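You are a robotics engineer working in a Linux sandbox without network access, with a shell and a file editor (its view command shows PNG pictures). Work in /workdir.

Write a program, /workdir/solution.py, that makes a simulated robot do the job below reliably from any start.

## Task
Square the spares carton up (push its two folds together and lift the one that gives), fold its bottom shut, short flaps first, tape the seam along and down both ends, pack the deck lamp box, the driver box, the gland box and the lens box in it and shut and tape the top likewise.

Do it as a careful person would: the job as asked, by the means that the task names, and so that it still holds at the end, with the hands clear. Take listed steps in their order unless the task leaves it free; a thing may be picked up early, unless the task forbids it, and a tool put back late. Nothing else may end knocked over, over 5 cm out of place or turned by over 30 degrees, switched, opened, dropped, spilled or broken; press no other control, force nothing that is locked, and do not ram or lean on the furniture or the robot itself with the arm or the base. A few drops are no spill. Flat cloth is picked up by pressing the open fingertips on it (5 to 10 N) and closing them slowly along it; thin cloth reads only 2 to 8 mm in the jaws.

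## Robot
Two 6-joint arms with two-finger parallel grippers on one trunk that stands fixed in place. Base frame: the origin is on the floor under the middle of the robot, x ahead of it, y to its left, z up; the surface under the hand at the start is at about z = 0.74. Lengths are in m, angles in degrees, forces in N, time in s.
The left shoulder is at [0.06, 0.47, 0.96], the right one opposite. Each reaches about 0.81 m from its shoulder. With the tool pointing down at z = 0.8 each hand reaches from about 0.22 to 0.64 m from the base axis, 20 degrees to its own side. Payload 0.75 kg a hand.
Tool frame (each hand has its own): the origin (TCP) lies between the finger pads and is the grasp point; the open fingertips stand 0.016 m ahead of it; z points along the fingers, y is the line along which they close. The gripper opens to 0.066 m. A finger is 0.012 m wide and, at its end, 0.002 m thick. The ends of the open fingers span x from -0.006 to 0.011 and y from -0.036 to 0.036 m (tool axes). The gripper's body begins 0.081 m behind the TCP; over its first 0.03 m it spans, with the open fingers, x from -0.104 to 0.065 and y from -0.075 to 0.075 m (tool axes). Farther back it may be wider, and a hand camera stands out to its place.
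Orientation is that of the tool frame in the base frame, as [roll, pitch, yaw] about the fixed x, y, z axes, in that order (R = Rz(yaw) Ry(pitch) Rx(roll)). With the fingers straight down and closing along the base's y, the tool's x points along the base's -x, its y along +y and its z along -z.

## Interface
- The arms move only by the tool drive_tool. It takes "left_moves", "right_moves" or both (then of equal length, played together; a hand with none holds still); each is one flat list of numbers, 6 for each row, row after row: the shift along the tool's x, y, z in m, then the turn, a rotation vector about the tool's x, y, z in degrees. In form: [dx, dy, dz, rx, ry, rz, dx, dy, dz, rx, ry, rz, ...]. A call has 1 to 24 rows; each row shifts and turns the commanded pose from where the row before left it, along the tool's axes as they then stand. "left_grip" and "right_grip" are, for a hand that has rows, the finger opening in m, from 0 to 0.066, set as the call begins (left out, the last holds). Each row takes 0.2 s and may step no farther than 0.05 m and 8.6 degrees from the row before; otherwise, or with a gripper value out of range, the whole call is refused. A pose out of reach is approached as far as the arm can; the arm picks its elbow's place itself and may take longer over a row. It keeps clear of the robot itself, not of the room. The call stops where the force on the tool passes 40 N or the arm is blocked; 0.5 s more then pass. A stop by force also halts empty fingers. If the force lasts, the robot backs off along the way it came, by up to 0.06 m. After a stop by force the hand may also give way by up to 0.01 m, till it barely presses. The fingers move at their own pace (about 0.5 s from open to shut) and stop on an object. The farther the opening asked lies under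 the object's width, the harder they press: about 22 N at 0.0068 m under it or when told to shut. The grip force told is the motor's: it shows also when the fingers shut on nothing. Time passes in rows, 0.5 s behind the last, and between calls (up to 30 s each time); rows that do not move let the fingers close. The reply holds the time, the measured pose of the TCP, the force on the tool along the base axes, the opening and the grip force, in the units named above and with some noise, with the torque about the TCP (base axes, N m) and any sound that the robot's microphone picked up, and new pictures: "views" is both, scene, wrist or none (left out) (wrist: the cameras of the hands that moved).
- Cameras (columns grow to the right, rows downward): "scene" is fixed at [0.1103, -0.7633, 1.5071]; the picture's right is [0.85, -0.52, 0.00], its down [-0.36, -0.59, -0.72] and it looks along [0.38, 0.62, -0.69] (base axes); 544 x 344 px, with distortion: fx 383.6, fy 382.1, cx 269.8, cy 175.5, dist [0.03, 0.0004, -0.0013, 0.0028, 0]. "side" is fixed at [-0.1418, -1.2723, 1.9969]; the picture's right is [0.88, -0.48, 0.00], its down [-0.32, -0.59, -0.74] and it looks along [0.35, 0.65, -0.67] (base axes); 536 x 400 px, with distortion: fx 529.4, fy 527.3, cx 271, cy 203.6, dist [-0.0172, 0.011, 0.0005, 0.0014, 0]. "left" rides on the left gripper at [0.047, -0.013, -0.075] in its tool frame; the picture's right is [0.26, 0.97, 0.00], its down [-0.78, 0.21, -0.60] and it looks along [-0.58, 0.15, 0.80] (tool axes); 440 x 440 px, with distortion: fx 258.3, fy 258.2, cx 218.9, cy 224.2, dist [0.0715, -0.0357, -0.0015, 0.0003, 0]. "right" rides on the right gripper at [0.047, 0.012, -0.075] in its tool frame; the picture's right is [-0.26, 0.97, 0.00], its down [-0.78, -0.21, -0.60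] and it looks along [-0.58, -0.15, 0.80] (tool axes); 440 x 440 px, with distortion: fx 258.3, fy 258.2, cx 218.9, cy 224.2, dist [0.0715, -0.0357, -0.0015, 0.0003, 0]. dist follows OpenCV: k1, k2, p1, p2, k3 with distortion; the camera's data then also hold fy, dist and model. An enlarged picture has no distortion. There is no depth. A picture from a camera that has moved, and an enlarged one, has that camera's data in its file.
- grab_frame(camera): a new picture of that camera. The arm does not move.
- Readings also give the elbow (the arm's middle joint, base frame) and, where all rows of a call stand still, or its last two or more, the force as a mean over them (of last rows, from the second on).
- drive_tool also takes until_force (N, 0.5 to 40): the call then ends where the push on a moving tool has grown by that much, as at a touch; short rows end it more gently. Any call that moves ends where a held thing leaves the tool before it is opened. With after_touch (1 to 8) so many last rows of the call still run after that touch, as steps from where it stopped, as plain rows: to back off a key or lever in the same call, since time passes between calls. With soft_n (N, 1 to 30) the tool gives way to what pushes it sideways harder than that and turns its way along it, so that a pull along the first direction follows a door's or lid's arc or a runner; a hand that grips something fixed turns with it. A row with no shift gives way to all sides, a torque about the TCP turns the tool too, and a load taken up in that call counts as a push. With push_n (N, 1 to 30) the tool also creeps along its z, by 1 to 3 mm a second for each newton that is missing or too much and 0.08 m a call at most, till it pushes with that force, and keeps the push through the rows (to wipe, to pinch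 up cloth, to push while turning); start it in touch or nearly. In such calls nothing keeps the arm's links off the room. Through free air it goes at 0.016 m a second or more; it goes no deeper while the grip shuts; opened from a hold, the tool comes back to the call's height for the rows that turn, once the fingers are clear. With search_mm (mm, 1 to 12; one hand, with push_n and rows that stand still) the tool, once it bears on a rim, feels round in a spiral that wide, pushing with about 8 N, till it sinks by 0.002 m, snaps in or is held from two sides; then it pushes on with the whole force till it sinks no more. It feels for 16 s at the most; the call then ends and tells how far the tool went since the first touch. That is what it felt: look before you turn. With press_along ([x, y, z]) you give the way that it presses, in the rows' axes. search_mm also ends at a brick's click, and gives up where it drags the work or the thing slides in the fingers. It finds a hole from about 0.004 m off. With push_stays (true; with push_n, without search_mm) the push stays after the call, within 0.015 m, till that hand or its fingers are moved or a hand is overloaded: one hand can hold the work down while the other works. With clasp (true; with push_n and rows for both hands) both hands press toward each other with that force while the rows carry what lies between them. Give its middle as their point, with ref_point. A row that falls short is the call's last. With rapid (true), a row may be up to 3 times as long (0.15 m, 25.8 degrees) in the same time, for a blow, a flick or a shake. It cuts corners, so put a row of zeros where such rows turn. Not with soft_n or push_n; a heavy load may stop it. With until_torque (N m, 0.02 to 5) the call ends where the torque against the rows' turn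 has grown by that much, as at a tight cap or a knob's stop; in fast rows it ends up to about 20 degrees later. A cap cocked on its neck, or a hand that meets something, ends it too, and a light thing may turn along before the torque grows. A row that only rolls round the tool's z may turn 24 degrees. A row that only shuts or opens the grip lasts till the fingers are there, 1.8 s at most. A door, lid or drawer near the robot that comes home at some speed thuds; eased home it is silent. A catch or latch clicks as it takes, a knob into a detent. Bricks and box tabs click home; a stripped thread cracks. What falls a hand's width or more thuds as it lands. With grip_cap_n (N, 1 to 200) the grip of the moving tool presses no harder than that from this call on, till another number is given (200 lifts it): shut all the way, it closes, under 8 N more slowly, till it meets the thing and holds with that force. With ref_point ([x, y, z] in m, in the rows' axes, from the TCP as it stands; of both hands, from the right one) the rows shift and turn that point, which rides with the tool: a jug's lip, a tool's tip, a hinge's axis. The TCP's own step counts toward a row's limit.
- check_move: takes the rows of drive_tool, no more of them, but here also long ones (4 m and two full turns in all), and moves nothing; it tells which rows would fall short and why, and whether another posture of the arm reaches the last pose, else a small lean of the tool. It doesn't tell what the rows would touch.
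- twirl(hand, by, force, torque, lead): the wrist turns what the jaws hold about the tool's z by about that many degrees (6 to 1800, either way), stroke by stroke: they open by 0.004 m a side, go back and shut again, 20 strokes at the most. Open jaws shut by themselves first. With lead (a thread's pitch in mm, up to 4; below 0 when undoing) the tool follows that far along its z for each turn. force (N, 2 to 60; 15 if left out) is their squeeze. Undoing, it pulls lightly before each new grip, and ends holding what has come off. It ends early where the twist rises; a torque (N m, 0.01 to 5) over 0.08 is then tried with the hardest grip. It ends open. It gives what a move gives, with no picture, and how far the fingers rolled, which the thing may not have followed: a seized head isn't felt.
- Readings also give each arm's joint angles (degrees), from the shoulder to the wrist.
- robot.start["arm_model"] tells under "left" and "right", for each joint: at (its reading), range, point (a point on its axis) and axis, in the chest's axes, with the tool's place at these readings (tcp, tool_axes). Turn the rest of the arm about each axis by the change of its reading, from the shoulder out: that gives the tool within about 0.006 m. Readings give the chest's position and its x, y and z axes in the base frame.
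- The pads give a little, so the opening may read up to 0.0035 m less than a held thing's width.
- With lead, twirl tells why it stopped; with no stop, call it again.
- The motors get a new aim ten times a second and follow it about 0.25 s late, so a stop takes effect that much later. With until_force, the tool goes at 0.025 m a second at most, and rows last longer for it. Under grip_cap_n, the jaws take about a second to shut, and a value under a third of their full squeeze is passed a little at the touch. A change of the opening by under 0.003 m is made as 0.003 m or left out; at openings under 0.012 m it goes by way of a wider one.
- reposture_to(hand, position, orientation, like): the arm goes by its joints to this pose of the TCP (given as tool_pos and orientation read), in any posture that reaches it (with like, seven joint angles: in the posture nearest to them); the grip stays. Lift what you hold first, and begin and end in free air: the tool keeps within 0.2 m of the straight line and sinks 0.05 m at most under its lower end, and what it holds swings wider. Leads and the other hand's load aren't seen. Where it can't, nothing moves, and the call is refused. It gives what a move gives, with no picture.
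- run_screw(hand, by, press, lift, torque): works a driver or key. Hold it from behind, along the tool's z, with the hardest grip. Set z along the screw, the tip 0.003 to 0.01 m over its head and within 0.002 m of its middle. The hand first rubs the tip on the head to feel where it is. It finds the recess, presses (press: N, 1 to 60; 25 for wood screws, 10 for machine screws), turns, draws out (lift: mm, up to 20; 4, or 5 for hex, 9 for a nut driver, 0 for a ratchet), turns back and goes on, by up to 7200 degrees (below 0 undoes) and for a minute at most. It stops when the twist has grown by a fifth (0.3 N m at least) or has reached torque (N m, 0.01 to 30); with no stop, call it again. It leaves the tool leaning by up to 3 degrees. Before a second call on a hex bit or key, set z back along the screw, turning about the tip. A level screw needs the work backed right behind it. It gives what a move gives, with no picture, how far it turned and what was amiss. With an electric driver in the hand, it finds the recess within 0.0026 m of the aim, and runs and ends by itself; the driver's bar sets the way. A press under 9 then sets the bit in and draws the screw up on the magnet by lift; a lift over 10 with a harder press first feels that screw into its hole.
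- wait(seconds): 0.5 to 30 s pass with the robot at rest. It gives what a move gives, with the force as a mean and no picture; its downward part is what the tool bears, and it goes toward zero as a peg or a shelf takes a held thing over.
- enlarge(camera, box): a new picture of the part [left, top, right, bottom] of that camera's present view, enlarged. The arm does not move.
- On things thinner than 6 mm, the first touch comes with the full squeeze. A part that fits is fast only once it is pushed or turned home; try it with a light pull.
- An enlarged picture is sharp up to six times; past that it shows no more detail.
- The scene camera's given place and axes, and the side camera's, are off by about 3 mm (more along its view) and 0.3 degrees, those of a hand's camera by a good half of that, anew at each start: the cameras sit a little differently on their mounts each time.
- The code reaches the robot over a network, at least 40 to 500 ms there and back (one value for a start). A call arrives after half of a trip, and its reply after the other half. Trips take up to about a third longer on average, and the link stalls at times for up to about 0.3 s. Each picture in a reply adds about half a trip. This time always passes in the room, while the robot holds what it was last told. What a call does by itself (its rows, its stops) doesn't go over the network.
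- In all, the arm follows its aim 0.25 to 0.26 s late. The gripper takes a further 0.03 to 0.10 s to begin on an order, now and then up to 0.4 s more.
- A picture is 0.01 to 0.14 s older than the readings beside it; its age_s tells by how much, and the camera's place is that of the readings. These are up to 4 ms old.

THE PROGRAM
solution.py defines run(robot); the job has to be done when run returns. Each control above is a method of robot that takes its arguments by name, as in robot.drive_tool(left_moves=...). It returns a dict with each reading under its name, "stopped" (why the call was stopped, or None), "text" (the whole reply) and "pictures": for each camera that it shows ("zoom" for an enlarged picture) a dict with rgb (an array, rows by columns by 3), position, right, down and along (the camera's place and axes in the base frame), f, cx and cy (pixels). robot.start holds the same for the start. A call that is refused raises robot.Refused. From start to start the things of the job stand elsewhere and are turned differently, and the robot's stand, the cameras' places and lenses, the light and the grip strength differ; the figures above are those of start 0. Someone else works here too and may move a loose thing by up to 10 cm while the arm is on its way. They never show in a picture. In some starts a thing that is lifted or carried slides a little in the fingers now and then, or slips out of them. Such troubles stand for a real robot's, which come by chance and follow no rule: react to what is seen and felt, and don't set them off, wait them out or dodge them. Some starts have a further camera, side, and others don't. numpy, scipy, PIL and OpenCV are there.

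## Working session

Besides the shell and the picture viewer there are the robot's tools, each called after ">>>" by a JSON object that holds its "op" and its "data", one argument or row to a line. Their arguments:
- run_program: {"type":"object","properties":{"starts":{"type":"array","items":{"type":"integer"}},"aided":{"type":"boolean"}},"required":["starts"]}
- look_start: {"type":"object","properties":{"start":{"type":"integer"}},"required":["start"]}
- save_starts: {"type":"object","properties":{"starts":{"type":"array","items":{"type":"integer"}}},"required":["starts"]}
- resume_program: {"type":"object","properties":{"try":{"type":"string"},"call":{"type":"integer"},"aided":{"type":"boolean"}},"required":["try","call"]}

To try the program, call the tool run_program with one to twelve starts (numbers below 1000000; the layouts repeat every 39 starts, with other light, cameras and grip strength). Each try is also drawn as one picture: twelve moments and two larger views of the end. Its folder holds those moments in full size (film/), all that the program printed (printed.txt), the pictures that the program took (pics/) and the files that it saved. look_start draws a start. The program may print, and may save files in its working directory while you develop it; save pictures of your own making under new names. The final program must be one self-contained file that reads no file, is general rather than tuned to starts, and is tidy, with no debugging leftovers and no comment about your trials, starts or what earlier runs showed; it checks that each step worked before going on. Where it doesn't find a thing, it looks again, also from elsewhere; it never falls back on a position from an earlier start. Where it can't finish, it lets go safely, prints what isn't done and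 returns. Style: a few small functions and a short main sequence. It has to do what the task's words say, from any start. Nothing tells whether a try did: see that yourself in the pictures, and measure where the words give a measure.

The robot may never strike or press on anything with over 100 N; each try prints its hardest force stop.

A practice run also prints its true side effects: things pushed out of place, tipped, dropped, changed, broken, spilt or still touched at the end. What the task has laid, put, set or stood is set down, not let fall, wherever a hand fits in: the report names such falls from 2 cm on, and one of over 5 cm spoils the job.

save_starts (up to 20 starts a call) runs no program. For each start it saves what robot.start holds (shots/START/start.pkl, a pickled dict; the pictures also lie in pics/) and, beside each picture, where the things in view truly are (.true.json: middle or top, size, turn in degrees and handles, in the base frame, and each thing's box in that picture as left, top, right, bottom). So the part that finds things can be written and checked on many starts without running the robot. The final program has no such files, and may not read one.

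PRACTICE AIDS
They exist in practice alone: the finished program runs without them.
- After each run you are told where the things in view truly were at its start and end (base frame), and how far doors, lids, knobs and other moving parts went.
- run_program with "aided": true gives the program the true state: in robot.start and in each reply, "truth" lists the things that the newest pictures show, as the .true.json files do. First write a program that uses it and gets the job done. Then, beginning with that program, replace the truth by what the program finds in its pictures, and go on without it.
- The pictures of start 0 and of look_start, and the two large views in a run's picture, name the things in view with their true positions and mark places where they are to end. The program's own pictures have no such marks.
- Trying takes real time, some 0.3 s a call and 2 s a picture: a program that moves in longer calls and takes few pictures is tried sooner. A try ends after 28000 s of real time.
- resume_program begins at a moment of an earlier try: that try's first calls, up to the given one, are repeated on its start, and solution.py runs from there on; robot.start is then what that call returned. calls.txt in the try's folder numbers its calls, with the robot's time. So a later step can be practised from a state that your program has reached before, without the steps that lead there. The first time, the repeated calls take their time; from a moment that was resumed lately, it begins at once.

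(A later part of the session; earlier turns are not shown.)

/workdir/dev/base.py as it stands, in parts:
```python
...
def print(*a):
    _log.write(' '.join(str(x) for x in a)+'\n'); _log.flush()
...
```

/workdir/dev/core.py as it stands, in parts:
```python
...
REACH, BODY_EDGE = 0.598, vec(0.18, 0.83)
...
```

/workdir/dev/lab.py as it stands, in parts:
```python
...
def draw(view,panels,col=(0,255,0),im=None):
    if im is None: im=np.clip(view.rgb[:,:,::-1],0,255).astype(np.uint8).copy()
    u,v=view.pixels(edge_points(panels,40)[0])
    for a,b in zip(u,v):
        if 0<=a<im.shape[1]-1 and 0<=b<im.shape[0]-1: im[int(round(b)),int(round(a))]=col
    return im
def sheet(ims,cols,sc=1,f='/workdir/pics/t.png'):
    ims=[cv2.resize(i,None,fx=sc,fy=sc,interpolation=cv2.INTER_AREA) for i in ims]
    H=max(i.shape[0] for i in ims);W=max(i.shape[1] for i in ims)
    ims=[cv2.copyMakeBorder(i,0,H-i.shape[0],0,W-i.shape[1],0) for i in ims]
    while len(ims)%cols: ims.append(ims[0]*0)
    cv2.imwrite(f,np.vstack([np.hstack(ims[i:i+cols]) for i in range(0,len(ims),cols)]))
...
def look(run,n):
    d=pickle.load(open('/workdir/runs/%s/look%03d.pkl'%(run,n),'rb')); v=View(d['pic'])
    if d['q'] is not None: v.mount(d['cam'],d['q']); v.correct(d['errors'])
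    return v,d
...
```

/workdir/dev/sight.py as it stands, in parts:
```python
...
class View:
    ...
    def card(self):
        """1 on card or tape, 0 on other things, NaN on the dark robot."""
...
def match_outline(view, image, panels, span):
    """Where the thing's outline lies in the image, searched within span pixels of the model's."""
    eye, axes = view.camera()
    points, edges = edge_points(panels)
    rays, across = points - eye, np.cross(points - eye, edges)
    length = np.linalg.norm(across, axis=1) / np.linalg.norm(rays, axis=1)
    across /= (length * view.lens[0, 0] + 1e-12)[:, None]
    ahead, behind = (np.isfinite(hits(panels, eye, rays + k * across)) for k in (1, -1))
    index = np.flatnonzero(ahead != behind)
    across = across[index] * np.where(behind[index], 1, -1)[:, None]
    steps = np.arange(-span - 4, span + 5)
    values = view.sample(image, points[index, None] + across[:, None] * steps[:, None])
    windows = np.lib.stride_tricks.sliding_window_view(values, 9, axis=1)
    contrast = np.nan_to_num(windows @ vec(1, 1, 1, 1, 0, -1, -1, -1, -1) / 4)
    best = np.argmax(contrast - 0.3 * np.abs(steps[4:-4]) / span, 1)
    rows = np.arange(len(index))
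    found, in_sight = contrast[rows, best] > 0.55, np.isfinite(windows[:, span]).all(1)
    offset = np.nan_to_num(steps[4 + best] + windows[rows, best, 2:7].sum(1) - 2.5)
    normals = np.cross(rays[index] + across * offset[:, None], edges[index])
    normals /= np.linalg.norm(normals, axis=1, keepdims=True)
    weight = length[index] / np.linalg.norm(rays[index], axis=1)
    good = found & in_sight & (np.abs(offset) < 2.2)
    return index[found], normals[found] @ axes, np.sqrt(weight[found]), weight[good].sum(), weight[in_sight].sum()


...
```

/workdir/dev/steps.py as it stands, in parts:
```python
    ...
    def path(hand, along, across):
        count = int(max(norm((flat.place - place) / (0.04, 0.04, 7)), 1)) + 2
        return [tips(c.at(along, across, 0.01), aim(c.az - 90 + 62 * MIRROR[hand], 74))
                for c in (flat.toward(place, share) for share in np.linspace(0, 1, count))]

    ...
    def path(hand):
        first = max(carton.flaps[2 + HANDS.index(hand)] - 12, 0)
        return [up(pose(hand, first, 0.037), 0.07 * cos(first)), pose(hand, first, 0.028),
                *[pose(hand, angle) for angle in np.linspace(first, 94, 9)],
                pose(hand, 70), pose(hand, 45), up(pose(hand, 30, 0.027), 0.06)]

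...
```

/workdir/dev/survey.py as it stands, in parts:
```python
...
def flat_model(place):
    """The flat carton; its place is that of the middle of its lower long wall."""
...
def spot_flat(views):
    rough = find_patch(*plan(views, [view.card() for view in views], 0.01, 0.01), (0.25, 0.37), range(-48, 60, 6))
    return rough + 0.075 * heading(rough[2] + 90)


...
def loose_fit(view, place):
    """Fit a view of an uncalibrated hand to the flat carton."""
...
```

```bash
cd /workdir/dev; cat job.py main.py aid.py dbg.py mk.sh lab.py looks.py l.sh; cat /tmp/x1.py /tmp/s3.py
```

```text
# ----------------------------------------------------------------- the job

def draw_back(rig):
    """Loosen the empty hands, and take both back and up."""
    for hand in HANDS:
        if not rig.holds(hand):
            rig.release(hand, min(rig.width(hand) + 0.012, OPEN))
    for hand in HANDS:
        point, axes = rig.at(hand)
        with suppress(Failed):
            if point[2] < 1.05:
                back = (point - 0.03 * axes[:, 2], axes)
                rig.move(**{hand: [back, up(back, 0.15)]}, step=0.02)


def clear_hands(rig):
    """Draw the hands back, and put what they still hold where it was taken from."""
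    for _ in range(3):
        draw_back(rig)
        with suppress(Failed):
            if rig.holds("left"):
                set_box_down(rig, rig.arms["left"].taken_from)
            if rig.holds("right"):
                return_gun(rig)
            return
    raise Failed("what a hand holds couldn't be put back")


def tried(rig, step, *arguments):
    """What the step gives; None, and the hands clear, if it broke off."""
    try:
        return step(rig, *arguments)
    except Failed as trouble:
        print(f"Broke off: {trouble}.")
        clear_hands(rig)
        return None


def park_boxes(rig, places):
    """Clear the table's middle; the boxes are looked for anew after any trouble, and at the end."""
    for _ in range(10):
        boxes = find_boxes(rig, BOXES)
        waiting = [name for name in boxes if boxes[name][1] < PARKING_Y - 0.035]
        if not waiting:
            return
        for name in sorted(waiting, key=lambda name: (not surely_reached(box_grasp, name, boxes[name]), -boxes[name][1])):
            boxes[name] = tried(rig, park, name, boxes, places)
            if boxes[name] is None:
                break
    raise Failed("the boxes couldn't be put aside")


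def open_up(rig, flat, place):
    carton = flat
    for _ in range(8):
        if carton.shear < -75:
            carton = flat = see_flat(rig, flat)
            if not flat.near(place, (0.014, 0.025, 7)):
                tried(rig, drag_flat, flat, place)
                flat = Carton(LYING, *place, -90)
                continue
        tried(rig, square_up, carton)
        carton = see_carton(rig, *[Carton(LYING, *carton.place, shear) for shear in (0, -40, -70, -86)])
        if abs(carton.shear) < 12:
            return carton
    raise Failed("the carton couldn't be squared up")


def turn_over(rig, carton, *places):
    """Give the carton a quarter turn for each place."""
    first = carton.stance
    for _ in range(len(places) + 3):
        place = places[carton.stance - first]
        tried(rig, tumble, carton, place)
        carton = see_carton(rig, Carton(carton.stance + 1, *place), carton)
        if carton.stance == first + len(places):
            return carton
    raise Failed("the carton couldn't be turned over")


def bring(rig, carton, place, slack=1):
    for _ in range(5):
        if carton.near(place, slack * vec(0.012, 0.02, 3)):
            return carton
        tried(rig, slide if max(carton.flaps[:2]) < 20 else partial(tumble, turn=0), carton, place)
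        carton = see_carton(rig, Carton(carton.stance, *place, 0, *carton.flaps), carton)
    raise Failed("the carton couldn't be slid into place")


def fold_shut(rig, carton, place):
    """Fold the short flaps, then the long ones, till those lean in far enough for one hand to hold them both."""
    for tries in range(7):
        carton = bring(rig, carton, place, 2 if max(carton.flaps) > 20 else 1)
        short, long = carton.flaps[:2], carton.flaps[2:]
        if min(long) > 42 - tries:
            return carton
        if min(short) < 65 and max(long) < 20:
            tried(rig, fold_short_flaps, carton)
            carton = see_carton(rig, carton.folded(85, 0), carton.folded(40, 0))
        else:
            tried(rig, fold_long_flaps, carton)
            carton = see_carton(rig, carton.folded(85, 45), carton.folded(85, 15))
    raise Failed("the flaps couldn't be folded shut")


def hold_gun(rig, homes):
    """Take the gun up; one that has fallen badly is first fetched home and turned onto its side plate."""
    misses = 0
    for _ in range(10):
        place = find_gun(rig)
        if homes and (place is None or misses > 1):
            tried(rig, fetch_gun, homes[0])
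            misses = 0
        elif place is not None:
            tried(rig, take_gun, place, homes)
            misses += 1
        if rig.holds("right"):
            return
    raise Failed("the tape gun couldn't be picked up")


def tidy_gun(rig, homes):
    """See that the gun lies where it was found."""
    for _ in range(4):
        place = find_gun(rig)
        if place is not None and steps_between(on_gun(place), homes[0], 0.022, 13) == 1:
            return
        hold_gun(rig, homes)
        tried(rig, return_gun)
    raise Failed("the tape gun couldn't be put back")


def tape(rig, carton, place):
    homes = []
    for _ in range(5):
        hold_gun(rig, homes)
        expected = [carton.folded(88, 90), carton.folded(85, 45)][::1 if tried(rig, lay_tape, carton) else -1]
        tidy_gun(rig, homes)
        carton = see_carton(rig, *expected)
        if is_taped(rig, carton):
            return carton
        carton = fold_shut(rig, carton, place)
    raise Failed("the seam couldn't be taped")


def pack_boxes(rig, carton, places):
    rig.go_home("right")
    missing = list(BOXES)
    for _ in range(3):
        for name in missing:
            for _ in range(5):
                boxes = find_boxes(rig, [name], carton)
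                if name in boxes and not surely_reached(packing_grasp, name, boxes[name]):
                    tried(rig, park, name, find_boxes(rig, missing[missing.index(name):], carton) | boxes, places)
                elif name not in boxes or tried(rig, pack, name, boxes[name], carton):
                    break
        inside = boxes_inside(rig, carton)
        missing, carton = [name for name in BOXES if name not in inside], see_carton(rig, carton)
        if not missing:
            return carton
    raise Failed(f"the {' and the '.join(missing)} couldn't be packed")


PARTS = ("squaring the carton up", "shutting its bottom", "taping its bottom", "packing the boxes",
         "shutting its top", "taping its top")


def job(rig):
    """The whole job; yields after each of its parts."""
    flat = Carton(LYING, *calibrate(rig) + (0, 0, 90), -90)
    places = Places(find_table_edge(rig))
    park_boxes(rig, places)
    yield (carton := open_up(rig, flat, places.squaring))
    carton = turn_over(rig, carton, places.bottom_up)
    yield (carton := fold_shut(rig, carton, places.taping))
    yield (carton := tape(rig, carton, places.taping))
    carton = turn_over(rig, carton, places.on_side, places.upright)
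    yield (carton := pack_boxes(rig, bring(rig, carton, places.packing), places))
    yield (carton := fold_shut(rig, carton, places.taping))
    yield tape(rig, carton, places.taping)


def run(robot):
    rig, done = Rig(robot), 0
    try:
        for done, _ in enumerate(job(rig), 1):
            print(f"Done: {PARTS[done - 1]}.")
    except (Failed, robot.Refused) as trouble:
        print(f"Gave up: {trouble}. Not done: {', '.join(PARTS[done:])}.")
        with suppress(Failed, robot.Refused):
            clear_hands(rig)
def true_carton(b,stance):
    l,r=vec(*b.T['left wall']['centre']),vec(*b.T['right wall']['centre'])
    return Carton(stance,*(l+r)[:2]/2,azimuth(l-r))
def gun_truth(b,G0):
    t=b.T['red tape gun']; c=vec(*t['centre']); hp=vec(*t['handles'][0])
    mk=lambda w: G0@spin(Y*w[1])@spin(vec(w[0],0,w[2]))
    def res(w):
        G=mk(w)
        return np.r_[(c+G@vec(-0.0935,-0.017,0)-hp)/0.0007,(np.degrees(np.arccos(np.clip(G[2,2],-1,1)))-t['tilt'])/0.4,wrap(azimuth(G[:,0])-t['yaw'])*np.hypot(*G[:2,0])/0.4,w/(1.5,60,3)]
    return c,mk(least_squares(res,np.ones(3)).x)
Q=[0]; RIG=[None]
def wrapf(name):
    def deco(g):
        f=globals()[name]
        globals()[name]=lambda *a,**k:g(f,*a,**k); globals()[name].__name__=name
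    return deco
def safe(f):
    try: return f()
    except Exception as e: return ''
@wrapf('best_fit')
def _(f,*a,**k):
    r=f(*a,**k); Q[0]=r[1]; return r
@wrapf('spot_box')
def _(f,n,v,*a):
    p=f(n,v,*a); b=RIG[0]; t=b.T.get(n)
    log('  box#%d'%b.n,n[:4],'hover' if a and a[0] is not None else '',*(('NONE',t and t['centre']) if p is None else (mm(p[:2]),'%.0f'%p[2],'q%.2f'%Q[0],safe(lambda:'err %s %.0f t%d'%(mm(p[:2]-t['centre'][:2]),wrap(p[2]-t['yaw']-(90 if n=='gland box' else 0),90 if 'lamp' in n else 180),t['tilt'])))))
    return p
@wrapf('spot_gun')
def _(f,v,*a):
    p=f(v,*a); b=RIG[0]; t=b.T.get('red tape gun')
    log('  gun#%d'%b.n,'hover' if a and a[0] is not None else '',*(('NONE q%.2f'%Q[0],t and t['centre']) if p is None else (mm(p[:2]),'%.0f'%p[2],'q%.2f'%Q[0],safe(lambda:'err %s %.0f'%(mm(p[:2]-t['centre'][:2]),wrap(p[2]-t['yaw']))))))
    if p is None and a and t and LENIENT: return vec(*t['centre'][:2],t['yaw'])
    return p
def tell_grip(g): z=g[1][:,2]; return '%s el%.0f'%(mm(g[0]),np.degrees(np.arctan2(-z[2],z[0])))
@wrapf('see_held_gun')
def _(f,b,c):
    try: g=f(b,c)
    except Failed:
        if not LENIENT: raise
        g=None
    if 'red tape gun' not in b.T: log('  held#%d'%b.n,tell_grip(g),'q%.2f'%Q[0]); return g
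    p,R=b.at('right'); cc,G=gun_truth(b,R@GUN_GRASP[1].T); t=(G.T@(p-cc),G.T@R); rol=lambda g:R@g[1].T@(ROLLER-g[0])
    log('  held#%d'%b.n,g and tell_grip(g),'q%.2f'%Q[0],'true',tell_grip(t),g and mm(np.array([c.along,c.across,Z])@(rol(g)-rol(t))),'w%.1f'%(b.width('right')*1e3))
    return t if LENIENT and (g is None or norm(rol(g)-rol(t))>0.015) else g
@wrapf('see_flat')
def _(f,b,c):
    c=f(b,c); t=b.T.get('spares carton')
    log('  flat#%d'%b.n,mm(c.place[:2]),'%.1f'%c.az,'q%.2f'%Q[0],safe(lambda:'err %s %.1f'%(mm(c.place[:2]-t['centre'][:2]),wrap(c.az-t['yaw']-180)))); return c
@wrapf('see_carton')
def _(f,b,*e):
    c=f(b,*e); t=safe(lambda:true_carton(b,c.stance))
    log('  carton#%d'%b.n,c.stance,mm(c.place[:2]),'%.1f'%c.az,np.round(c.flaps if c.stance%2 else c.shear).astype(int),'q%.2f'%Q[0],t and 'err %s %.1f'%(mm(c.place[:2]-t.place[:2]),c.az-t.az),state(dict(truth=b.T.values())).split(' c[')[0]); return c
@wrapf('is_taped')
def _(f,b,c):
    r=f(b,c); log('  taped#%d'%b.n,r,np.round(getattr(c,'shares',0),2)); return r
def true_roller(b,c):
    cc,G=gun_truth(b,b.at('right')[1]@GUN_GRASP[1].T); t=true_carton(b,c.stance)
    return np.array([t.along,t.across,Z])@(cc+G@ROLLER-t.at(0,0,t.rim+0.002)),np.degrees(np.arcsin(G[2,2]))
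@wrapf('off_seam')
def _(f,v,c,p):
    b=RIG[0]; r=None; b.mem['roller']=p; pickle.dump((c.stance,c.place,p),open('roller%03d.pkl'%b.n,'wb'))
    try: r=f(v,c,p); return r
    finally: log('  off#%d'%b.n,r and round(r*1e3),'seam %.0f/%.2f tape %.0f/%.2f'%tuple(vec(*v.scores)*(1e3,1,1e3,1)),safe(lambda:'true %s %.0f'%(mm(true_roller(b,c)[0]),true_roller(b,c)[1])))
@wrapf('tried')
def _(f,b,step,*a):
    log(' >#%d t%.0f'%(b.n,b.reading['t']),getattr(step,'__name__','carry'),*[x for x in a if isinstance(x,str)]); return f(b,step,*a)
@wrapf('clear_hands')
def _(f,b): log('  CLEAR',sys.exc_info()[1]); return f(b)
@wrapf('tape_second_end')
def _(f,b,r):
    f(b,r); log('  ends',b.heard[-40:])
_nudge=Roller.nudge
def _n2(s,along=0.0,height=0.0):
    r=_nudge(s,along,height); NUD.append('%.0f/%.0f%s%s'%(s.row[0]*1e3,s.row[1]*1e3,'r' if r else '',' w%.1f'%(s.rig.width('right')*1e3) if s.rig.width('right')>0.0223 else '')); return r
Roller.nudge=_n2; NUD=[]
@wrapf('return_gun')
def _(f,b): log('  nudges',', '.join(NUD),'| across',*ACR); NUD.clear(); ACR.clear(); return f(b)
_go=Roller.go; ACR=[]
def _g2(s,*a,**k):
    r=_go(s,*a,**k); x=safe(lambda:'%.0f'%(true_roller(s.rig,s.carton)[0][1]*1e3))
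    if not ACR or ACR[-1]!=x: ACR.append(x)
    return r
Roller.go=_g2
LENIENT=False
def cur(b): return Carton(*b.mem['c'])
def keep(b,c): b.mem['c']=(c.stance,*c.place,c.shear,*c.flaps)
def s_cal(b):
    p=calibrate(b); t=b.T.get('spares carton'); keep(b,Carton(LYING,*p+(0,0,90),-90))
    log('  flat',mm(p[:2]),safe(lambda:'err %s %.1f'%(mm(p[:2]-t['centre'][:2]),p[2]-t['yaw']-90)))
def PL(b): return Places(b.mem['edge'])
def s_park(b): b.mem['edge']=find_table_edge(b); log('  edge %.3f'%b.mem['edge']); park_boxes(b,PL(b))
def stage(f,*a):
    def s(b): keep(b,f(b,cur(b),*[getattr(PL(b),n) if n else PL(b) for n in a]))
    s.__name__=f.__name__; return s
@wrapf('boxes_inside')
def _(f,b,c):
    r=f(b,c); log('  inside#%d'%b.n,len(r),np.round(list(b.shares.values()),3)); return r
def s_packed(b):
    c=true_carton(b,UPRIGHT)
    for m in BOXES:
        d=vec(*b.T[m]['centre'])-c.at(0,0,0); log('   ',m[:4],mm((d@c.along,d@c.across,d[2])),round(wrap(b.T[m]['yaw']-c.az,90)),b.T[m]['tilt'])
ALL=[s_cal,s_park,stage(open_up,'squaring'),stage(turn_over,'bottom_up'),stage(bring,'taping'),stage(fold_shut,'taping'),stage(tape,'taping'),
     stage(turn_over,'on_side','upright'),stage(bring,'packing'),stage(pack_boxes,''),lambda b:safe(lambda:s_packed(b)),stage(bring,'taping'),stage(fold_shut,'taping'),stage(tape,'taping')]
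def gun_state(b): t=b.T['red tape gun']; return '%s y%d t%d h%s'%(mm(t['centre']),t['yaw'],t['tilt'],mm(t['handles'][0]))
@wrapf('spot_handle')
def _(f,vs,near):
    r=f(vs,near); b=RIG[0]; pickle.dump(near,open('near%03d.pkl'%b.n,'wb'))
    log('  handle#%d'%b.n,mm(near),r and '%s %s zz%.2f q%.2f'%(mm(r[0]),r[1][:,0].round(2),r[1][2,2],Q[0]),r and safe(lambda:'err %s'%mm(r[0]-0.0045*r[1][:,0]-b.T['red tape gun']['handles'][0])),safe(lambda:gun_state(b))); return r
@wrapf('fetch_gun')
def _(f,b,h):
    try: return f(b,h)
    finally: log('  fetched#%d'%b.n,safe(lambda:gun_state(b)))


# ---- DEV
import glob, json, pickle, copy, os, sys, traceback
np.set_printoptions(precision=3,suppress=True,linewidth=170)
_log=open('log.txt','w')
def log(*a):
    _log.write(' '.join(str(x) for x in a)+'\n'); _log.flush()
def truth(r):
    return {t['name'].replace('spares carton ',''):t for t in r.get('truth',[])}
def state(r):
    T=truth(r); o=[]
    for k,v in sorted(T.items()):
        if 'now' in v and abs(v['now'])>2 and k!='back wall' and not (k=='left wall' and 'right wall' in T): o.append('%s %.0f'%(''.join(w[0] for w in k.split()),v['now']))
    c=T.get('spares carton')
    return '| '+' '.join(o)+(' c%s y%d t%d'%(str(c['centre']).replace(' ',''),c['yaw'],c['tilt']) if c else '')
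def mm(v): return str(np.round(np.array(v)*1e3).astype(int).tolist()).replace(' ','')
class Dev(Rig):
    quiet=True; tag=''
    def __init__(s,robot):
        super().__init__(robot); s.hist=[]; s.T={}; s.mem={}; s.n=0; s.used=[]
        r=s.reading
        if r['t']>0:
            best=None
            for f in sorted(glob.glob('../*/hist.pkl'))[::-1][:60]:
                for e in pickle.load(open(f,'rb')):
                    d=abs(e['t']-r['t'])*0.01+sum(np.abs(np.array(r[h+'_tool_pos'])-e[h]).sum() for h in HANDS)
                    if best is None or d<=best[0]+1e-9 and (f==best[2] or d<best[0]-1e-9): best=(d,e,f)
            e=best[1]; log('resumed %.4f'%best[0],best[2],'call',e['n']); s.mem=e['mem']; s.T=e['T']; s.n=e['n']
            for h in HANDS: s.arms[h].__dict__.update(e['arms'][h])
        s.note()
    def note(s):
        r=s.reading; s.T.update(truth(r))
        s.hist.append(copy.deepcopy(dict(t=r['t'],n=s.n,left=r['left_tool_pos'],right=r['right_tool_pos'],used=s.used,q={h:np.delete(r[h+'_joint angles'],2) for h in HANDS},F={h:r[h+'_ft_force']+r[h+'_ft_torque'] for h in HANDS},arms={h:s.arms[h].__dict__ for h in HANDS},mem=s.mem,T=s.T)))
    def flush(s): pickle.dump(s.hist,open('hist.pkl','wb'))
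    def call(s,name,**k):
        try: r=super().call(name,**k)
        except s.robot.Refused as e: 'no way' in str(e) or log('   ! refused',str(e)[:160]); raise
        s.n+=1; s.T.update(truth(r))
        for l in r['text'].split('\n'):
            if 'reach' in l or 'sound' in l or 'hear' in l and l.replace('rip','').replace('snap','').strip(' ,')!='heard:': log('   ! #%d'%s.n,l[:150])
        if name=='wait': s.note()
        return r
    def tell(s,hands,what=''):
        r=s.reading; s.used=list(hands); s.note()
        if not s.quiet or r['stopped']: log('#%d%s'%(s.n,what),*['%s%s e%s F%s%s'%(h[0].upper(),mm(s.at(h)[0]),mm(s.at(h)[0]-s.goal(h)[0]),mm(s.force(h)/1e3),'' if s.width(h)>0.065 else ' w%.0f'%(s.width(h)*1e3)) for h in hands],(r['stopped'] or '')[:170],state(r))
    def move(s,**k):
        for h in HANDS:
            if h in k:
                m=leeway(h,[s.goal(h)]+(k[h] if isinstance(k[h],list) else [k[h]]),s.arms[h].q)
                if m<2: log('   ! leeway',h,m)
        try: super().move(**k)
        finally: s.tell([h for h in HANDS if h in k])
    def swing(s,hand,q):
        try: super().swing(hand,q)
        finally:
            if s.hist[-1]['n']!=s.n: s.tell([hand],' jump')
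        d=joints_in(s.reading,hand)+s.arms[hand].errors[:6]-q
        if np.abs(d).max()>5: log('   ! swing off',d.round())
    def look(s,camera):
        r=s.robot.grab_frame(camera=camera); s.T.update(truth(r)); s.n+=1
        v=View(r['pictures'][camera]); q=None
        if camera in HANDS: q=joints_in(s.reading,camera); v.mount(camera,q); v.correct(s.arms[camera].errors)
        pickle.dump(dict(cam=camera,pic=r['pictures'][camera],q=q,errors=None if q is None else s.arms[camera].errors,T=s.T,n=s.n,mem=s.mem,tag=s.tag,hands={h:s.at(h) for h in HANDS}),open('look%03d.pkl'%s.n,'wb'))
        return v
    def sv(s,n,r,c='zoom'):
        p=r['pictures'][c]
        cv2.imwrite(n+'.png', p['rgb'][:,:,::-1])
        json.dump({k:(v.tolist() if hasattr(v,'tolist') else v) for k,v in p.items() if k!='rgb'},open(n+'.json','w'))
    def snap(s,n,cam):
        r=s.robot.grab_frame(camera=cam); s.n+=1; s.sv(n,r,cam); s.T.update(truth(r)); return r
    def zoom(s,n,cam,P,half=0.2):
        c=s.mem.get(cam) if cam in ('scene','side') else None
        if c is None:
            c=s.robot.grab_frame(camera=cam)['pictures'][cam]; s.n+=1
            if cam in ('scene','side'): s.mem[cam]={**c,'rgb':np.zeros(c['rgb'].shape[:2]+(0,))}
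        d=np.array(P,float)-c['position']; z=d@c['along']
        u,v=c['cx']+c['f']*(d@c['right'])/z, c['cy']+c['f']*(d@c['down'])/z
        H,W=c['rgb'].shape[:2]; half=min(half*c['f']/norm(d),W/2); hh=half*H/W
        u=min(max(u,half),W-half); v=min(max(v,hh),H-hh)
        r=s.robot.enlarge(camera=cam,box=[int(u-half),int(v-hh),int(u+half),int(v+hh)]); s.n+=1; s.sv(n,r); s.T.update(truth(r)); return r
def stages(robot,*fs):
    b=RIG[0]=Dev(robot)
    try:
        for f in fs:
            b.tag=f.__name__; log('==',f.__name__,'after call',b.n,'t',b.reading['t']); f(b); b.note(); b.flush()
    except Exception: log(*[l.strip()[:110] for l in traceback.format_exc().split('\n') if l[:4]!='    '][2:])
    b.flush()
#!/bin/bash
cd /workdir; (cat dev/core.py dev/sight.py dev/survey.py dev/things.py dev/find.py dev/steps.py dev/job.py dev/dbg.py dev/aid.py; cat) > solution.py; python3 -m py_compile solution.py
import sys,pickle,json,glob
exec(open('/workdir/dev/core.py').read()); exec(open('/workdir/dev/sight.py').read()); exec(open('/workdir/dev/survey.py').read()); sys.path.insert(0,'/workdir/dev'); from lay import things
np.set_printoptions(precision=3,suppress=True,linewidth=170)
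def draw(view,panels,col=(0,255,0),im=None):
    if im is None: im=np.clip(view.rgb[:,:,::-1],0,255).astype(np.uint8).copy()
    u,v=view.pixels(edge_points(panels,40)[0])
    for a,b in zip(u,v):
        if 0<=a<im.shape[1]-1 and 0<=b<im.shape[0]-1: im[int(round(b)),int(round(a))]=col
    return im
def sheet(ims,cols,sc=1,f='/workdir/pics/t.png'):
    ims=[cv2.resize(i,None,fx=sc,fy=sc,interpolation=cv2.INTER_AREA) for i in ims]
    H=max(i.shape[0] for i in ims);W=max(i.shape[1] for i in ims)
    ims=[cv2.copyMakeBorder(i,0,H-i.shape[0],0,W-i.shape[1],0) for i in ims]
    while len(ims)%cols: ims.append(ims[0]*0)
    cv2.imwrite(f,np.vstack([np.hstack(ims[i:i+cols]) for i in range(0,len(ims),cols)]))
for _f in ('things','find'): exec(open('/workdir/dev/%s.py'%_f).read())
def look(run,n):
    d=pickle.load(open('/workdir/runs/%s/look%03d.pkl'%(run,n),'rb')); v=View(d['pic'])
    if d['q'] is not None: v.mount(d['cam'],d['q']); v.correct(d['errors'])
    return v,d
def mm(v): return str(np.round(np.array(v)*1e3).astype(int).tolist()).replace(' ','')
def logged(pat,runs='0[7-9]*'):
    import re
    for f in sorted(glob.glob('/workdir/runs/%s/log.txt'%runs)):
        for l in open(f):
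            m=re.search(pat+r'#(\d+)',l)
            if m: yield f.split('/')[-2],int(m.group(1)),l.strip()
import sys,pickle,glob,cv2,numpy as np
exec(open('/workdir/dev/lab.py').read().replace("import sys,pickle,json,glob","import json"))
d=sys.argv[1]; d=sorted(glob.glob('/workdir/runs/*'))[-1] if d=='-' else '/workdir/runs/'+d
fs=sorted(glob.glob(d+'/look*.pkl'))
if len(sys.argv)==2: print([(f[-7:-4],pickle.load(open(f,'rb'))['cam'][0]) for f in fs]); sys.exit()
sheet([pickle.load(open(d+'/look%03d.pkl'%int(n),'rb'))['pic']['rgb'][:,:,::-1].copy() for n in sys.argv[4:]],int(sys.argv[2]),float(sys.argv[3]))
#!/bin/bash
# l.sh run start [from-pattern]
f=/workdir/runs/$1_start$2/log.txt; sed -n "/${3:-==}/,\$p" $f | grep -v "heard: rip" | awk '/box#/{ if ($0 ~ /NONE/ || $0 !~ /q0\.[89]|q1\./ || $0 ~ /err \[-?[0-9][0-9][0-9]?,-?[0-9][0-9]/) print; next} {print}' | sed 's/File "solution.py", line [0-9]*, in //g; s/(the readings are.*one//; s/the commanded pose is now the measured one//' | cut -c1-230
def s_drop(b):
    homes=[]; c=Carton(BOTTOM_UP,*Places(0.2).taping); rng=np.random.default_rng(int(abs(b.reading['left_tool_pos'][0]*1e4+b.reading['t']*100)))
    for k in range(4):
        hold_gun(b,homes)
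        try:
            if k%2:
                for _ in range(200):
                    yaw=rng.uniform(-180,180); R=spin(heading(yaw)*rng.choice([-75,75]))@spin(Z*yaw)
                    pose=(vec(rng.uniform(0.42,0.55),rng.uniform(-0.6,-0.45),0.94)+R@GUN_GRASP[0],R@GUN_GRASP[1])
                    if within_reach('right',[pose]): break
                b.reposture('right',up(pose,0.1)); b.move(right=pose)
            else:
                b.swing('right',carrying(0,58))
                roller=Roller(b,c,GUN_GRASP); q0=b.arms['right'].q; q1=best_posture('right',roller.path(roller.row, (-WALL, -LEG, -65, 6), (0, 0, 0, 0), (WALL, 0, 78, 15)))[1]
                s=rng.uniform(0.65,1); b.swing('right',q0+s*(q1-q0))
        except Failed as e: log('carry failed',e)
        b.release('right'); 
        with suppress(Failed): b.move(right=moved(b.goal('right'),-0.06*b.goal('right')[1][:,2]+0.06*Z))
        b.call('wait',seconds=2); b.look('scene'); log('DROP',k,gun_state(b),'#%d'%b.n); b.flush()
    tidy_gun(b,homes); log('TIDY',gun_state(b),'t%.0f'%b.reading['t'])
def run(robot): stages(robot,s_cal,s_drop)
exec(open('/workdir/dev/lab.py').read())
import re
def dbg(views,near):
    places = vec(*near, TABLE) + np.moveaxis(np.mgrid[-0.22:0.22:0.005, -0.22:0.22:0.005, 0.008:0.3:0.005], 0, -1)
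    labels, roll = ndimage.label(carved(views, RED, places))[0], places[carved(views, ORANGE, places)]
    o=[]
    for label in np.flatnonzero(np.bincount(labels.ravel()) > 120)[1:]:
        points = places[labels == label]
        middle, (spreads, axes) = points.mean(0), np.linalg.eigh(np.cov(points.T))
        beyond = (roll[np.linalg.norm(roll - middle, axis=1) < 0.19] - middle) @ axes[:, 2]
        o.append('n%d %s s%s z%.2f roll%d/%.0f'%(len(points),mm(middle),mm(np.sqrt(spreads)),axes[2,2],len(beyond),np.median(beyond)*1e3 if len(beyond) else 0))
    return o
LF=[0]; _bf=best_fit
def best_fit(*a,**k):
    LF[0]=_bf(*a,**k); return LF[0]
for run,n,l in logged('handle',sys.argv[1]):
    ns=sorted(int(f[-7:-4]) for f in glob.glob('/workdir/runs/%s/look*.pkl'%run)); ns=[k for k in ns if k<=n][-3:]
    vs=[look(run,k) for k in ns]; near=pickle.load(open('/workdir/runs/%s/near%03d.pkl'%(run,n),'rb')); t=vs[-1][1]['T']['red tape gun']
    r=spot_handle([v for v,_ in vs],near); d=vec(*t['centre'])-t['handles'][0]
    print(n,'h',mm(t['handles'][0]),'t%d'%t['tilt'],r and 'err %s ang %.0f z%.2f'%(mm(r[0]-0.0045*r[1]-t['handles'][0]),np.degrees(np.arccos(unit(d)@r[1])),r[1][2])+' q%.2f roll %.0f'%(LF[0][1],LF[0][0][5]),*(dbg([v for v,_ in vs],near) if len(sys.argv)>2 else []))
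    if r:
        places = vec(*near, TABLE) + np.moveaxis(np.mgrid[-0.22:0.22:0.005, -0.22:0.22:0.005, -0.02:0.3:0.005], 0, -1)
        roll=places[carved([v for v,_ in vs], ORANGE, places)]-r[0]; roll=roll[np.linalg.norm(roll,axis=1)<0.19]; u=unit(np.cross(r[1],np.cross(Z,r[1])))
        print('      roll up %.0f'%(np.median(roll@u)*1e3))
```

```bash
cd /workdir; cat runs/081_start18/log.txt | head -20; python3 dev/looks.py 081_start18; cat > /tmp/k1.py <<'E'
exec(open('/workdir/dev/lab.py').read())
run=sys.argv[1]
ns=sorted(int(f[-7:-4]) for f in glob.glob('/workdir/runs/%s/look*.pkl'%run))[:14]
vs=[look(run,n) for n in ns]
views=[v for v,_ in vs]; t=vs[-1][1]['T']['spares carton']; print(t)
place=spot_flat(views[:2]); print(place)
ims=[]
for v in views[2:]:
    q=loose_fit(v,place); print(v.hand,'%.2f'%q,v.off)
    im=draw(v,flat_model(place)); c=np.nan_to_num(v.card(),nan=0.4)
    ims.append(im)
sheet(ims,4,0.8)
E
python3 /tmp/k1.py 081_start18
```

```text
== s_cal after call 0 t 0.0
File "solution.py", line 1888, in s_cal File "solution.py", line 702, in calibrate <run_path>.Failed: the flat carton wasn't found 
[('004', 'r'), ('005', 's'), ('007', 'r'), ('009', 'r'), ('011', 'r'), ('013', 'r'), ('015', 'r'), ('017', 'r'), ('020', 'l'), ('022', 'l'), ('024', 'l'), ('026', 'l'), ('028', 'l'), ('030', 'l'), ('033', 'r'), ('034', 's'), ('036', 'r'), ('038', 'r'), ('040', 'r'), ('042', 'r'), ('044', 'r'), ('046', 'r'), ('049', 'l'), ('051', 'l'), ('053', 'l'), ('055', 'l'), ('057', 'l'), ('059', 'l'), ('062', 'r'), ('063', 's'), ('065', 'r'), ('067', 'r'), ('069', 'r'), ('071', 'r'), ('073', 'r'), ('075', 'r'), ('078', 'l'), ('080', 'l'), ('082', 'l'), ('084', 'l'), ('086', 'l'), ('088', 'l')]
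{'name': 'spares carton', 'centre': [0.272, -0.229, 0.742], 'size': [0.22, 0.101, 0.004], 'yaw': -87.0, 'tilt': 0, 'foot_top_z': [0.74, 0.743]}
[ 0.29  -0.225  0.   ]
right 0.88 [ 0.942 -3.858 -0.243 -0.018 -0.005  0.031]
right 0.74 [ 2.227 -3.771  1.447 -0.028 -0.001  0.034]
right 0.68 [-7.294 -4.202 -2.011 -0.035  0.023  0.025]
right 0.83 [ 2.544 -4.991  1.959 -0.024  0.002  0.037]
right 0.88 [-4.707 -1.865 -0.459 -0.003  0.029 -0.002]
right 0.76 [  1.673 -12.784   2.545  -0.076  -0.024  -0.014]
left 0.99 [0.033 3.311 1.043 0.041 0.007 0.011]
left 0.99 [ 0.519  1.066  0.1    0.013 -0.001  0.006]
left 0.99 [-2.009  2.634 -0.14   0.032  0.     0.009]
left 0.98 [ 2.53  -0.94   3.848 -0.011  0.005  0.038]
left 0.85 [ 1.359  2.284 -0.386  0.016 -0.002  0.014]
left 0.99 [-0.367  2.517 -0.897  0.029 -0.005  0.013]
```

View /workdir/pics/t.png

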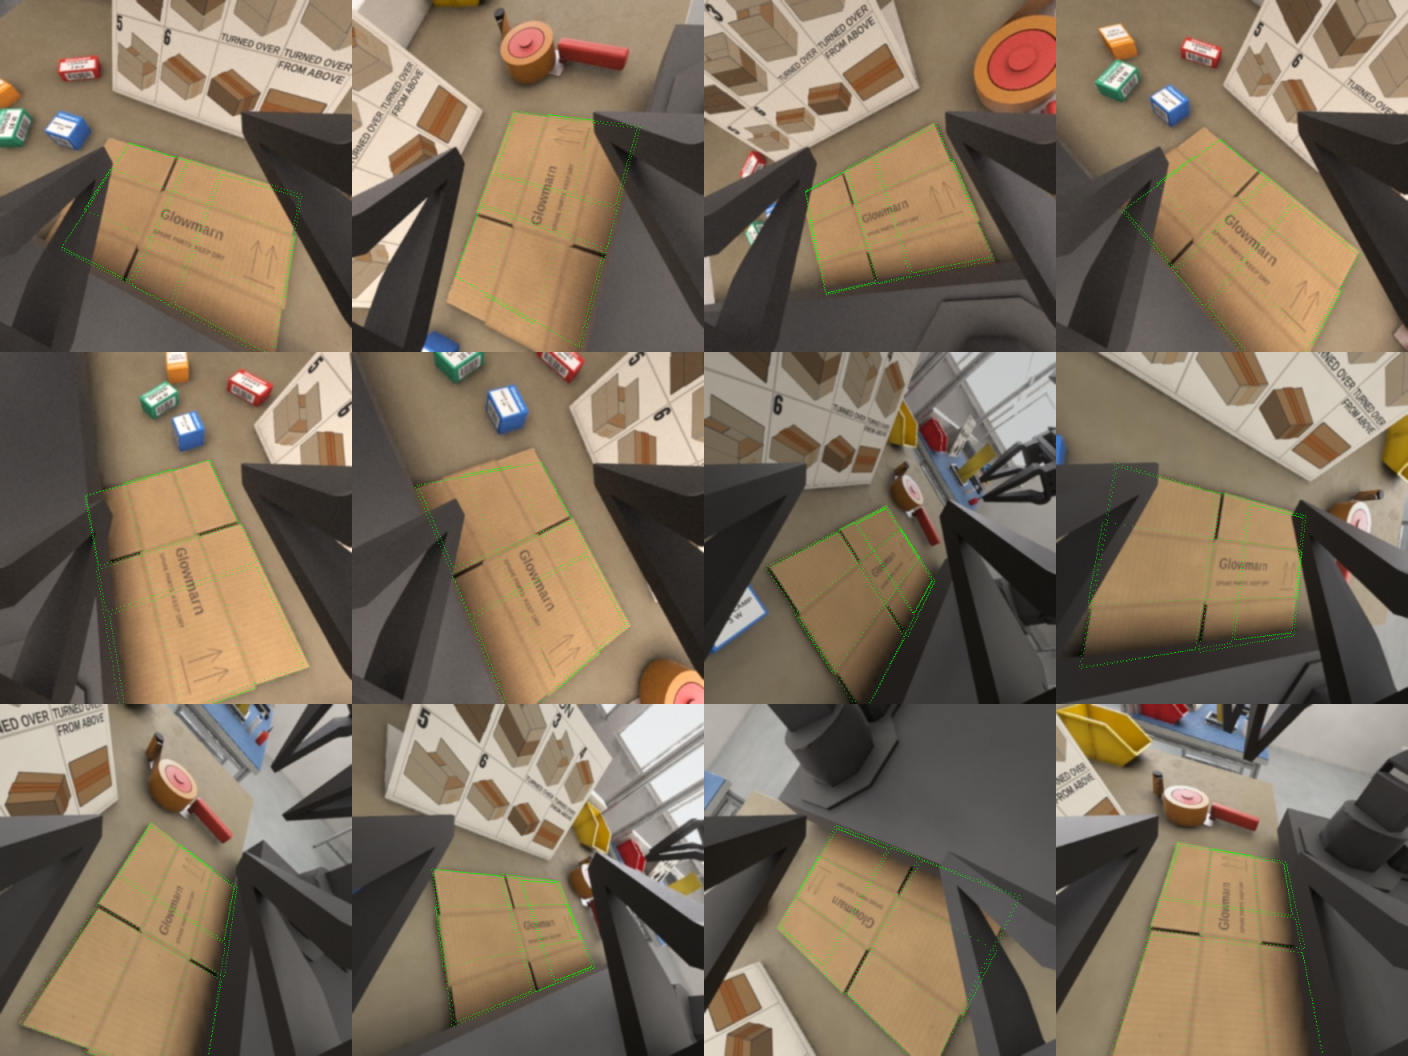

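```bash
cd /workdir; sed -i 's/    ims.append(im)/    ims.append(draw(v,flat_model(place),im=(np.dstack([c]*3)*255).astype(np.uint8)))/' /tmp/k1.py; python3 /tmp/k1.py 081_start18 | tail -1
```

```text
left 0.99 [-0.367  2.517 -0.897  0.029 -0.005  0.013]
```

View /workdir/pics/t.png

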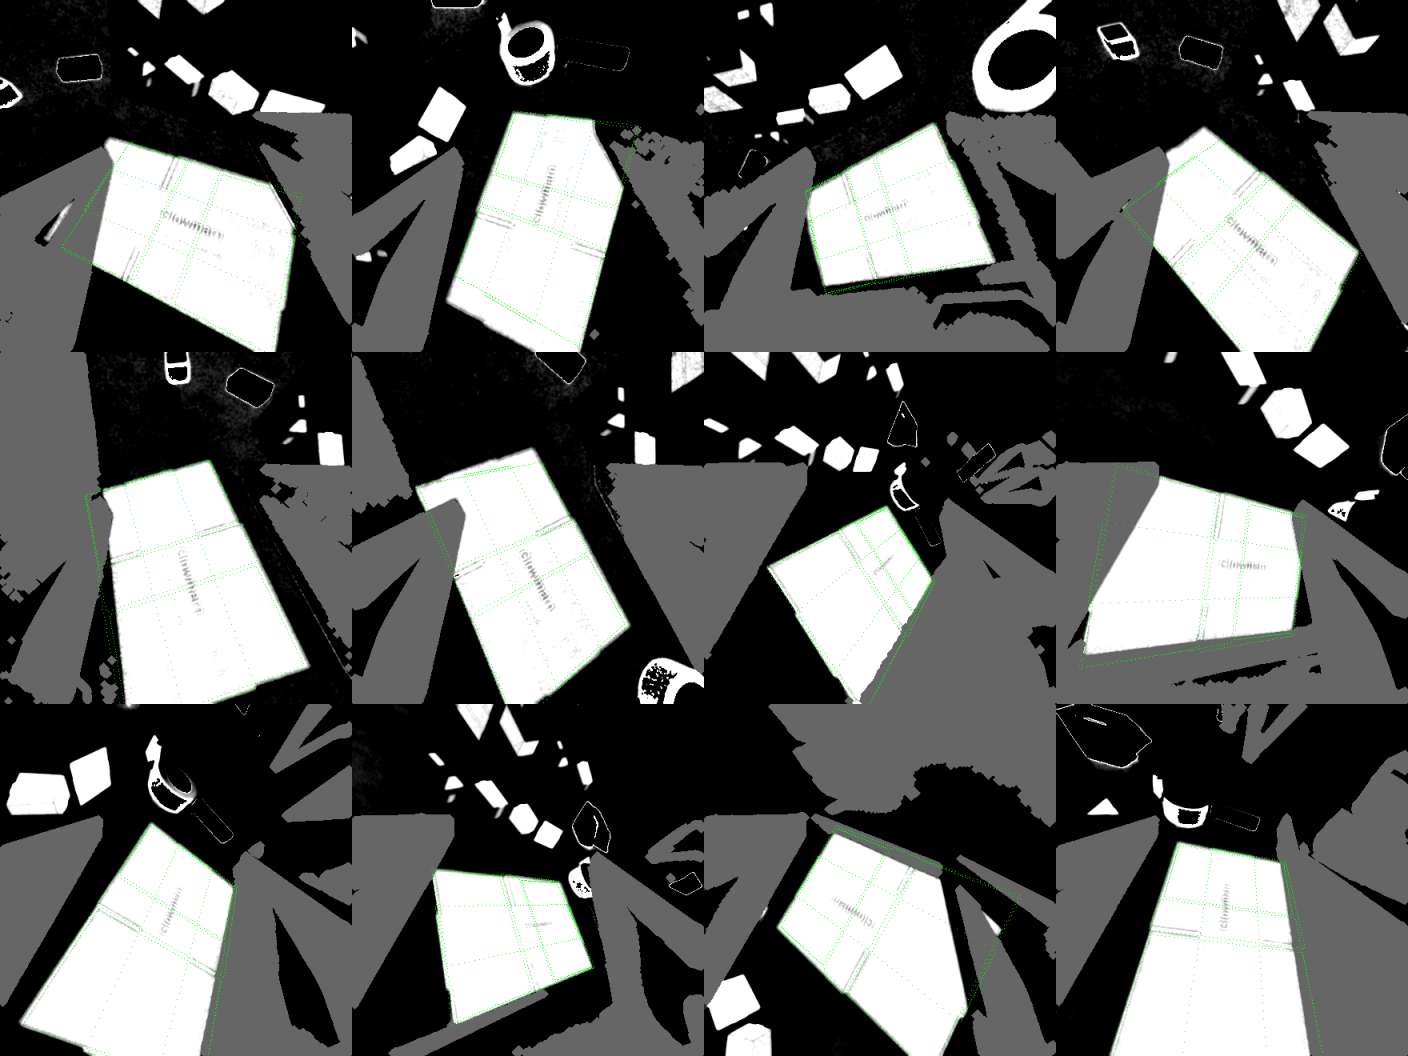

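```bash
cd /workdir; python3 - <<'E'
import re
p='dev/sight.py'; s=open(p).read()
s=s.replace("index = np.flatnonzero(ahead != behind)","index = np.flatnonzero((ahead != behind) & (points[:, 0] > BODY_EDGE[0] + 0.01))")
open(p,'w').write(s)
E
python3 /tmp/k1.py 081_start18; ls runs | awk -F_ '{print $1}' | sort -u | tail -15 | tr '\n' ' '; nproc; ls runs | grep -E '^0(7[0-9]|8)' | tr '\n' ' '
```

```text
{'name': 'spares carton', 'centre': [0.272, -0.229, 0.742], 'size': [0.22, 0.101, 0.004], 'yaw': -87.0, 'tilt': 0, 'foot_top_z': [0.74, 0.743]}
[ 0.29  -0.225  0.   ]
right 0.95 [-1.881 -2.226 -1.766  0.015  0.004 -0.002]
right 0.92 [-1.801 -1.874 -1.122  0.012  0.014 -0.002]
right 0.96 [-3.88  -0.474 -1.615  0.005  0.004 -0.008]
right 0.99 [-1.118 -4.193 -0.209  0.007  0.014 -0.001]
right 0.99 [-1.78  -1.063  0.591  0.005  0.006 -0.009]
right 0.99 [-3.165 -2.35  -0.896  0.012  0.012 -0.007]
left 0.99 [0.033 3.311 1.043 0.041 0.007 0.011]
left 0.99 [ 0.519  1.066  0.1    0.013 -0.001  0.006]
left 0.99 [-2.009  2.634 -0.14   0.032  0.     0.009]
left 0.99 [0.145 0.759 3.037 0.017 0.01  0.012]
left 0.91 [ 1.372  2.267 -0.35   0.015 -0.002  0.014]
left 0.99 [-0.367  2.517 -0.897  0.029 -0.005  0.013]
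067 068 069 070 071 072 073 074 075 076 077 078 079 080 081 2
070_start24 071_start24 072_start24 073_start0 073_start13 073_start26 073_start35 073_start5 073_start7 074_start0 074_start13 074_start17 074_start26 074_start38 074_start7 075_start0 075_start13 075_start14 075_start26 075_start38 075_start7 076_start0 076_start13 076_start14 076_start26 076_start38 077_start0 078_start0 078_start13 078_start14 078_start40 078_start41 078_start42 078_start44 078_start45 078_start47 078_start48 079_start0 080_start0 081_start1 081_start13 081_start18 081_start20 081_start26 
```

```bash
cd /workdir; cat > /tmp/k2.py <<'E'
exec(open('/workdir/dev/lab.py').read())
import os
for d in sorted(glob.glob('/workdir/runs/0[78]*')):
    run=d.split('/')[-1]
    if not os.path.exists(d+'/look004.pkl') or not os.path.exists(d+'/look030.pkl'): continue
    o=[]
    for ns in ((7,9,11,13,15,17),(20,22,24,26,28,30)):
        try: vs=[look(run,n)[0] for n in ns]
        except Exception: continue
        L=np.array([v.rgb.max(2) for v in vs]); G=np.array([np.hypot(v.tint,v.hue) for v in vs])
        f=L[:,200:260,400:430].mean((1,2)); g=G[:,200:260,400:430].mean((1,2)); f2=L[:,230:280,20:60].mean((1,2))
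        o.append('fin %3.0f..%3.0f / %3.0f g%.2f p90 %3.0f'%(f.min(),f.max(),f2.max(),np.median(g),np.median(np.percentile(L,90,axis=(1,2)))))
    print(run,*o,sep=' | ')
E
python3 /tmp/k2.py
```

```text
073_start0 | fin  45.. 79 /  80 g0.17 p90 219 | fin  62..172 /  69 g0.14 p90 206
073_start13 | fin  39.. 77 / 107 g0.19 p90 225 | fin  88..189 /  76 g0.03 p90 208
073_start26 | fin  32.. 58 / 112 g0.12 p90 196 | fin  40..157 /  59 g0.04 p90 182
073_start35 | fin  36.. 52 /  66 g0.16 p90 177 | fin  53..161 /  67 g0.05 p90 181
073_start5 | fin  39.. 75 /  71 g0.13 p90 180 | fin  59..191 /  60 g0.03 p90 208
073_start7 | fin  36.. 61 /  98 g0.17 p90 203 | fin  63..128 /  59 g0.04 p90 171
074_start0 | fin  45.. 79 /  80 g0.18 p90 220 | fin  59..171 /  70 g0.14 p90 206
074_start13 | fin  39.. 77 / 107 g0.19 p90 224 | fin  88..189 /  77 g0.03 p90 208
074_start17 | fin  36.. 51 /  69 g0.13 p90 179 | fin  62..169 /  64 g0.13 p90 206
074_start26 | fin  32.. 58 / 112 g0.12 p90 196 | fin  40..157 /  60 g0.04 p90 182
074_start38 | fin  36.. 56 /  72 g0.15 p90 184 | fin  79..137 /  58 g0.05 p90 201
074_start7 | fin  36.. 61 /  98 g0.17 p90 203 | fin  62..129 /  59 g0.04 p90 171
075_start0 | fin  45.. 79 /  80 g0.18 p90 220 | fin  60..172 /  70 g0.14 p90 206
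075_start13 | fin  39.. 77 / 107 g0.19 p90 225 | fin  89..188 /  77 g0.03 p90 208
075_start14 | fin  48.. 69 /  92 g0.16 p90 203 | fin 104..135 /  72 g0.13 p90 170
075_start26 | fin  32.. 56 / 112 g0.12 p90 194 | fin  41..159 /  60 g0.04 p90 183
075_start38 | fin  36.. 56 /  72 g0.15 p90 184 | fin  79..136 /  58 g0.05 p90 200
075_start7 | fin  36.. 60 /  98 g0.17 p90 203 | fin  61..128 /  59 g0.04 p90 171
076_start0 | fin  45.. 78 /  80 g0.17 p90 219 | fin  62..174 /  70 g0.14 p90 206
076_start13 | fin  39.. 77 / 107 g0.19 p90 225 | fin  89..189 /  77 g0.03 p90 208
076_start14 | fin  48.. 69 /  91 g0.15 p90 203 | fin 104..136 /  70 g0.13 p90 169
076_start26 | fin  32.. 57 / 112 g0.12 p90 196 | fin  41..160 /  60 g0.04 p90 183
076_start38 | fin  36.. 56 /  71 g0.15 p90 183 | fin  79..137 /  58 g0.05 p90 202
078_start0 | fin  45.. 78 /  80 g0.18 p90 220 | fin  61..171 /  71 g0.14 p90 206
078_start13 | fin  39.. 78 / 107 g0.19 p90 225 | fin  88..188 /  77 g0.03 p90 208
078_start14 | fin  48.. 69 /  91 g0.16 p90 203 | fin 103..135 /  71 g0.13 p90 169
078_start40 | fin  47.. 71 /  77 g0.12 p90 209 | fin  57..166 /  66 g0.05 p90 194
078_start41 | fin  37.. 63 / 110 g0.22 p90 198 | fin  39..151 /  54 g0.09 p90 187
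078_start42 | fin  30.. 56 /  67 g0.06 p90 170 | fin  77.. 98 /  76 g0.06 p90 204
078_start44 | fin  34.. 67 /  91 g0.12 p90 191 | fin  47..182 /  68 g0.04 p90 191
078_start45 | fin  34.. 64 /  79 g0.08 p90 175 | fin  71..153 /  58 g0.05 p90 172
078_start47 | fin  37.. 46 /  68 g0.14 p90 192 | fin  50..134 /  62 g0.08 p90 175
078_start48 | fin  40.. 60 /  86 g0.16 p90 196 | fin  57..164 /  61 g0.07 p90 188
081_start1 | fin  39.. 61 / 103 g0.18 p90 198 | fin  57..160 /  53 g0.15 p90 179
081_start13 | fin  39.. 77 / 106 g0.19 p90 224 | fin  87..187 /  76 g0.03 p90 208
081_start18 | fin  42.. 72 /  72 g0.19 p90 210 | fin  72..162 /  67 g0.06 p90 187
081_start20 | fin  37.. 50 /  84 g0.16 p90 199 | fin  60..163 /  57 g0.09 p90 183
081_start26 | fin  32.. 58 / 112 g0.12 p90 196 | fin  40..157 /  60 g0.04 p90 182
```

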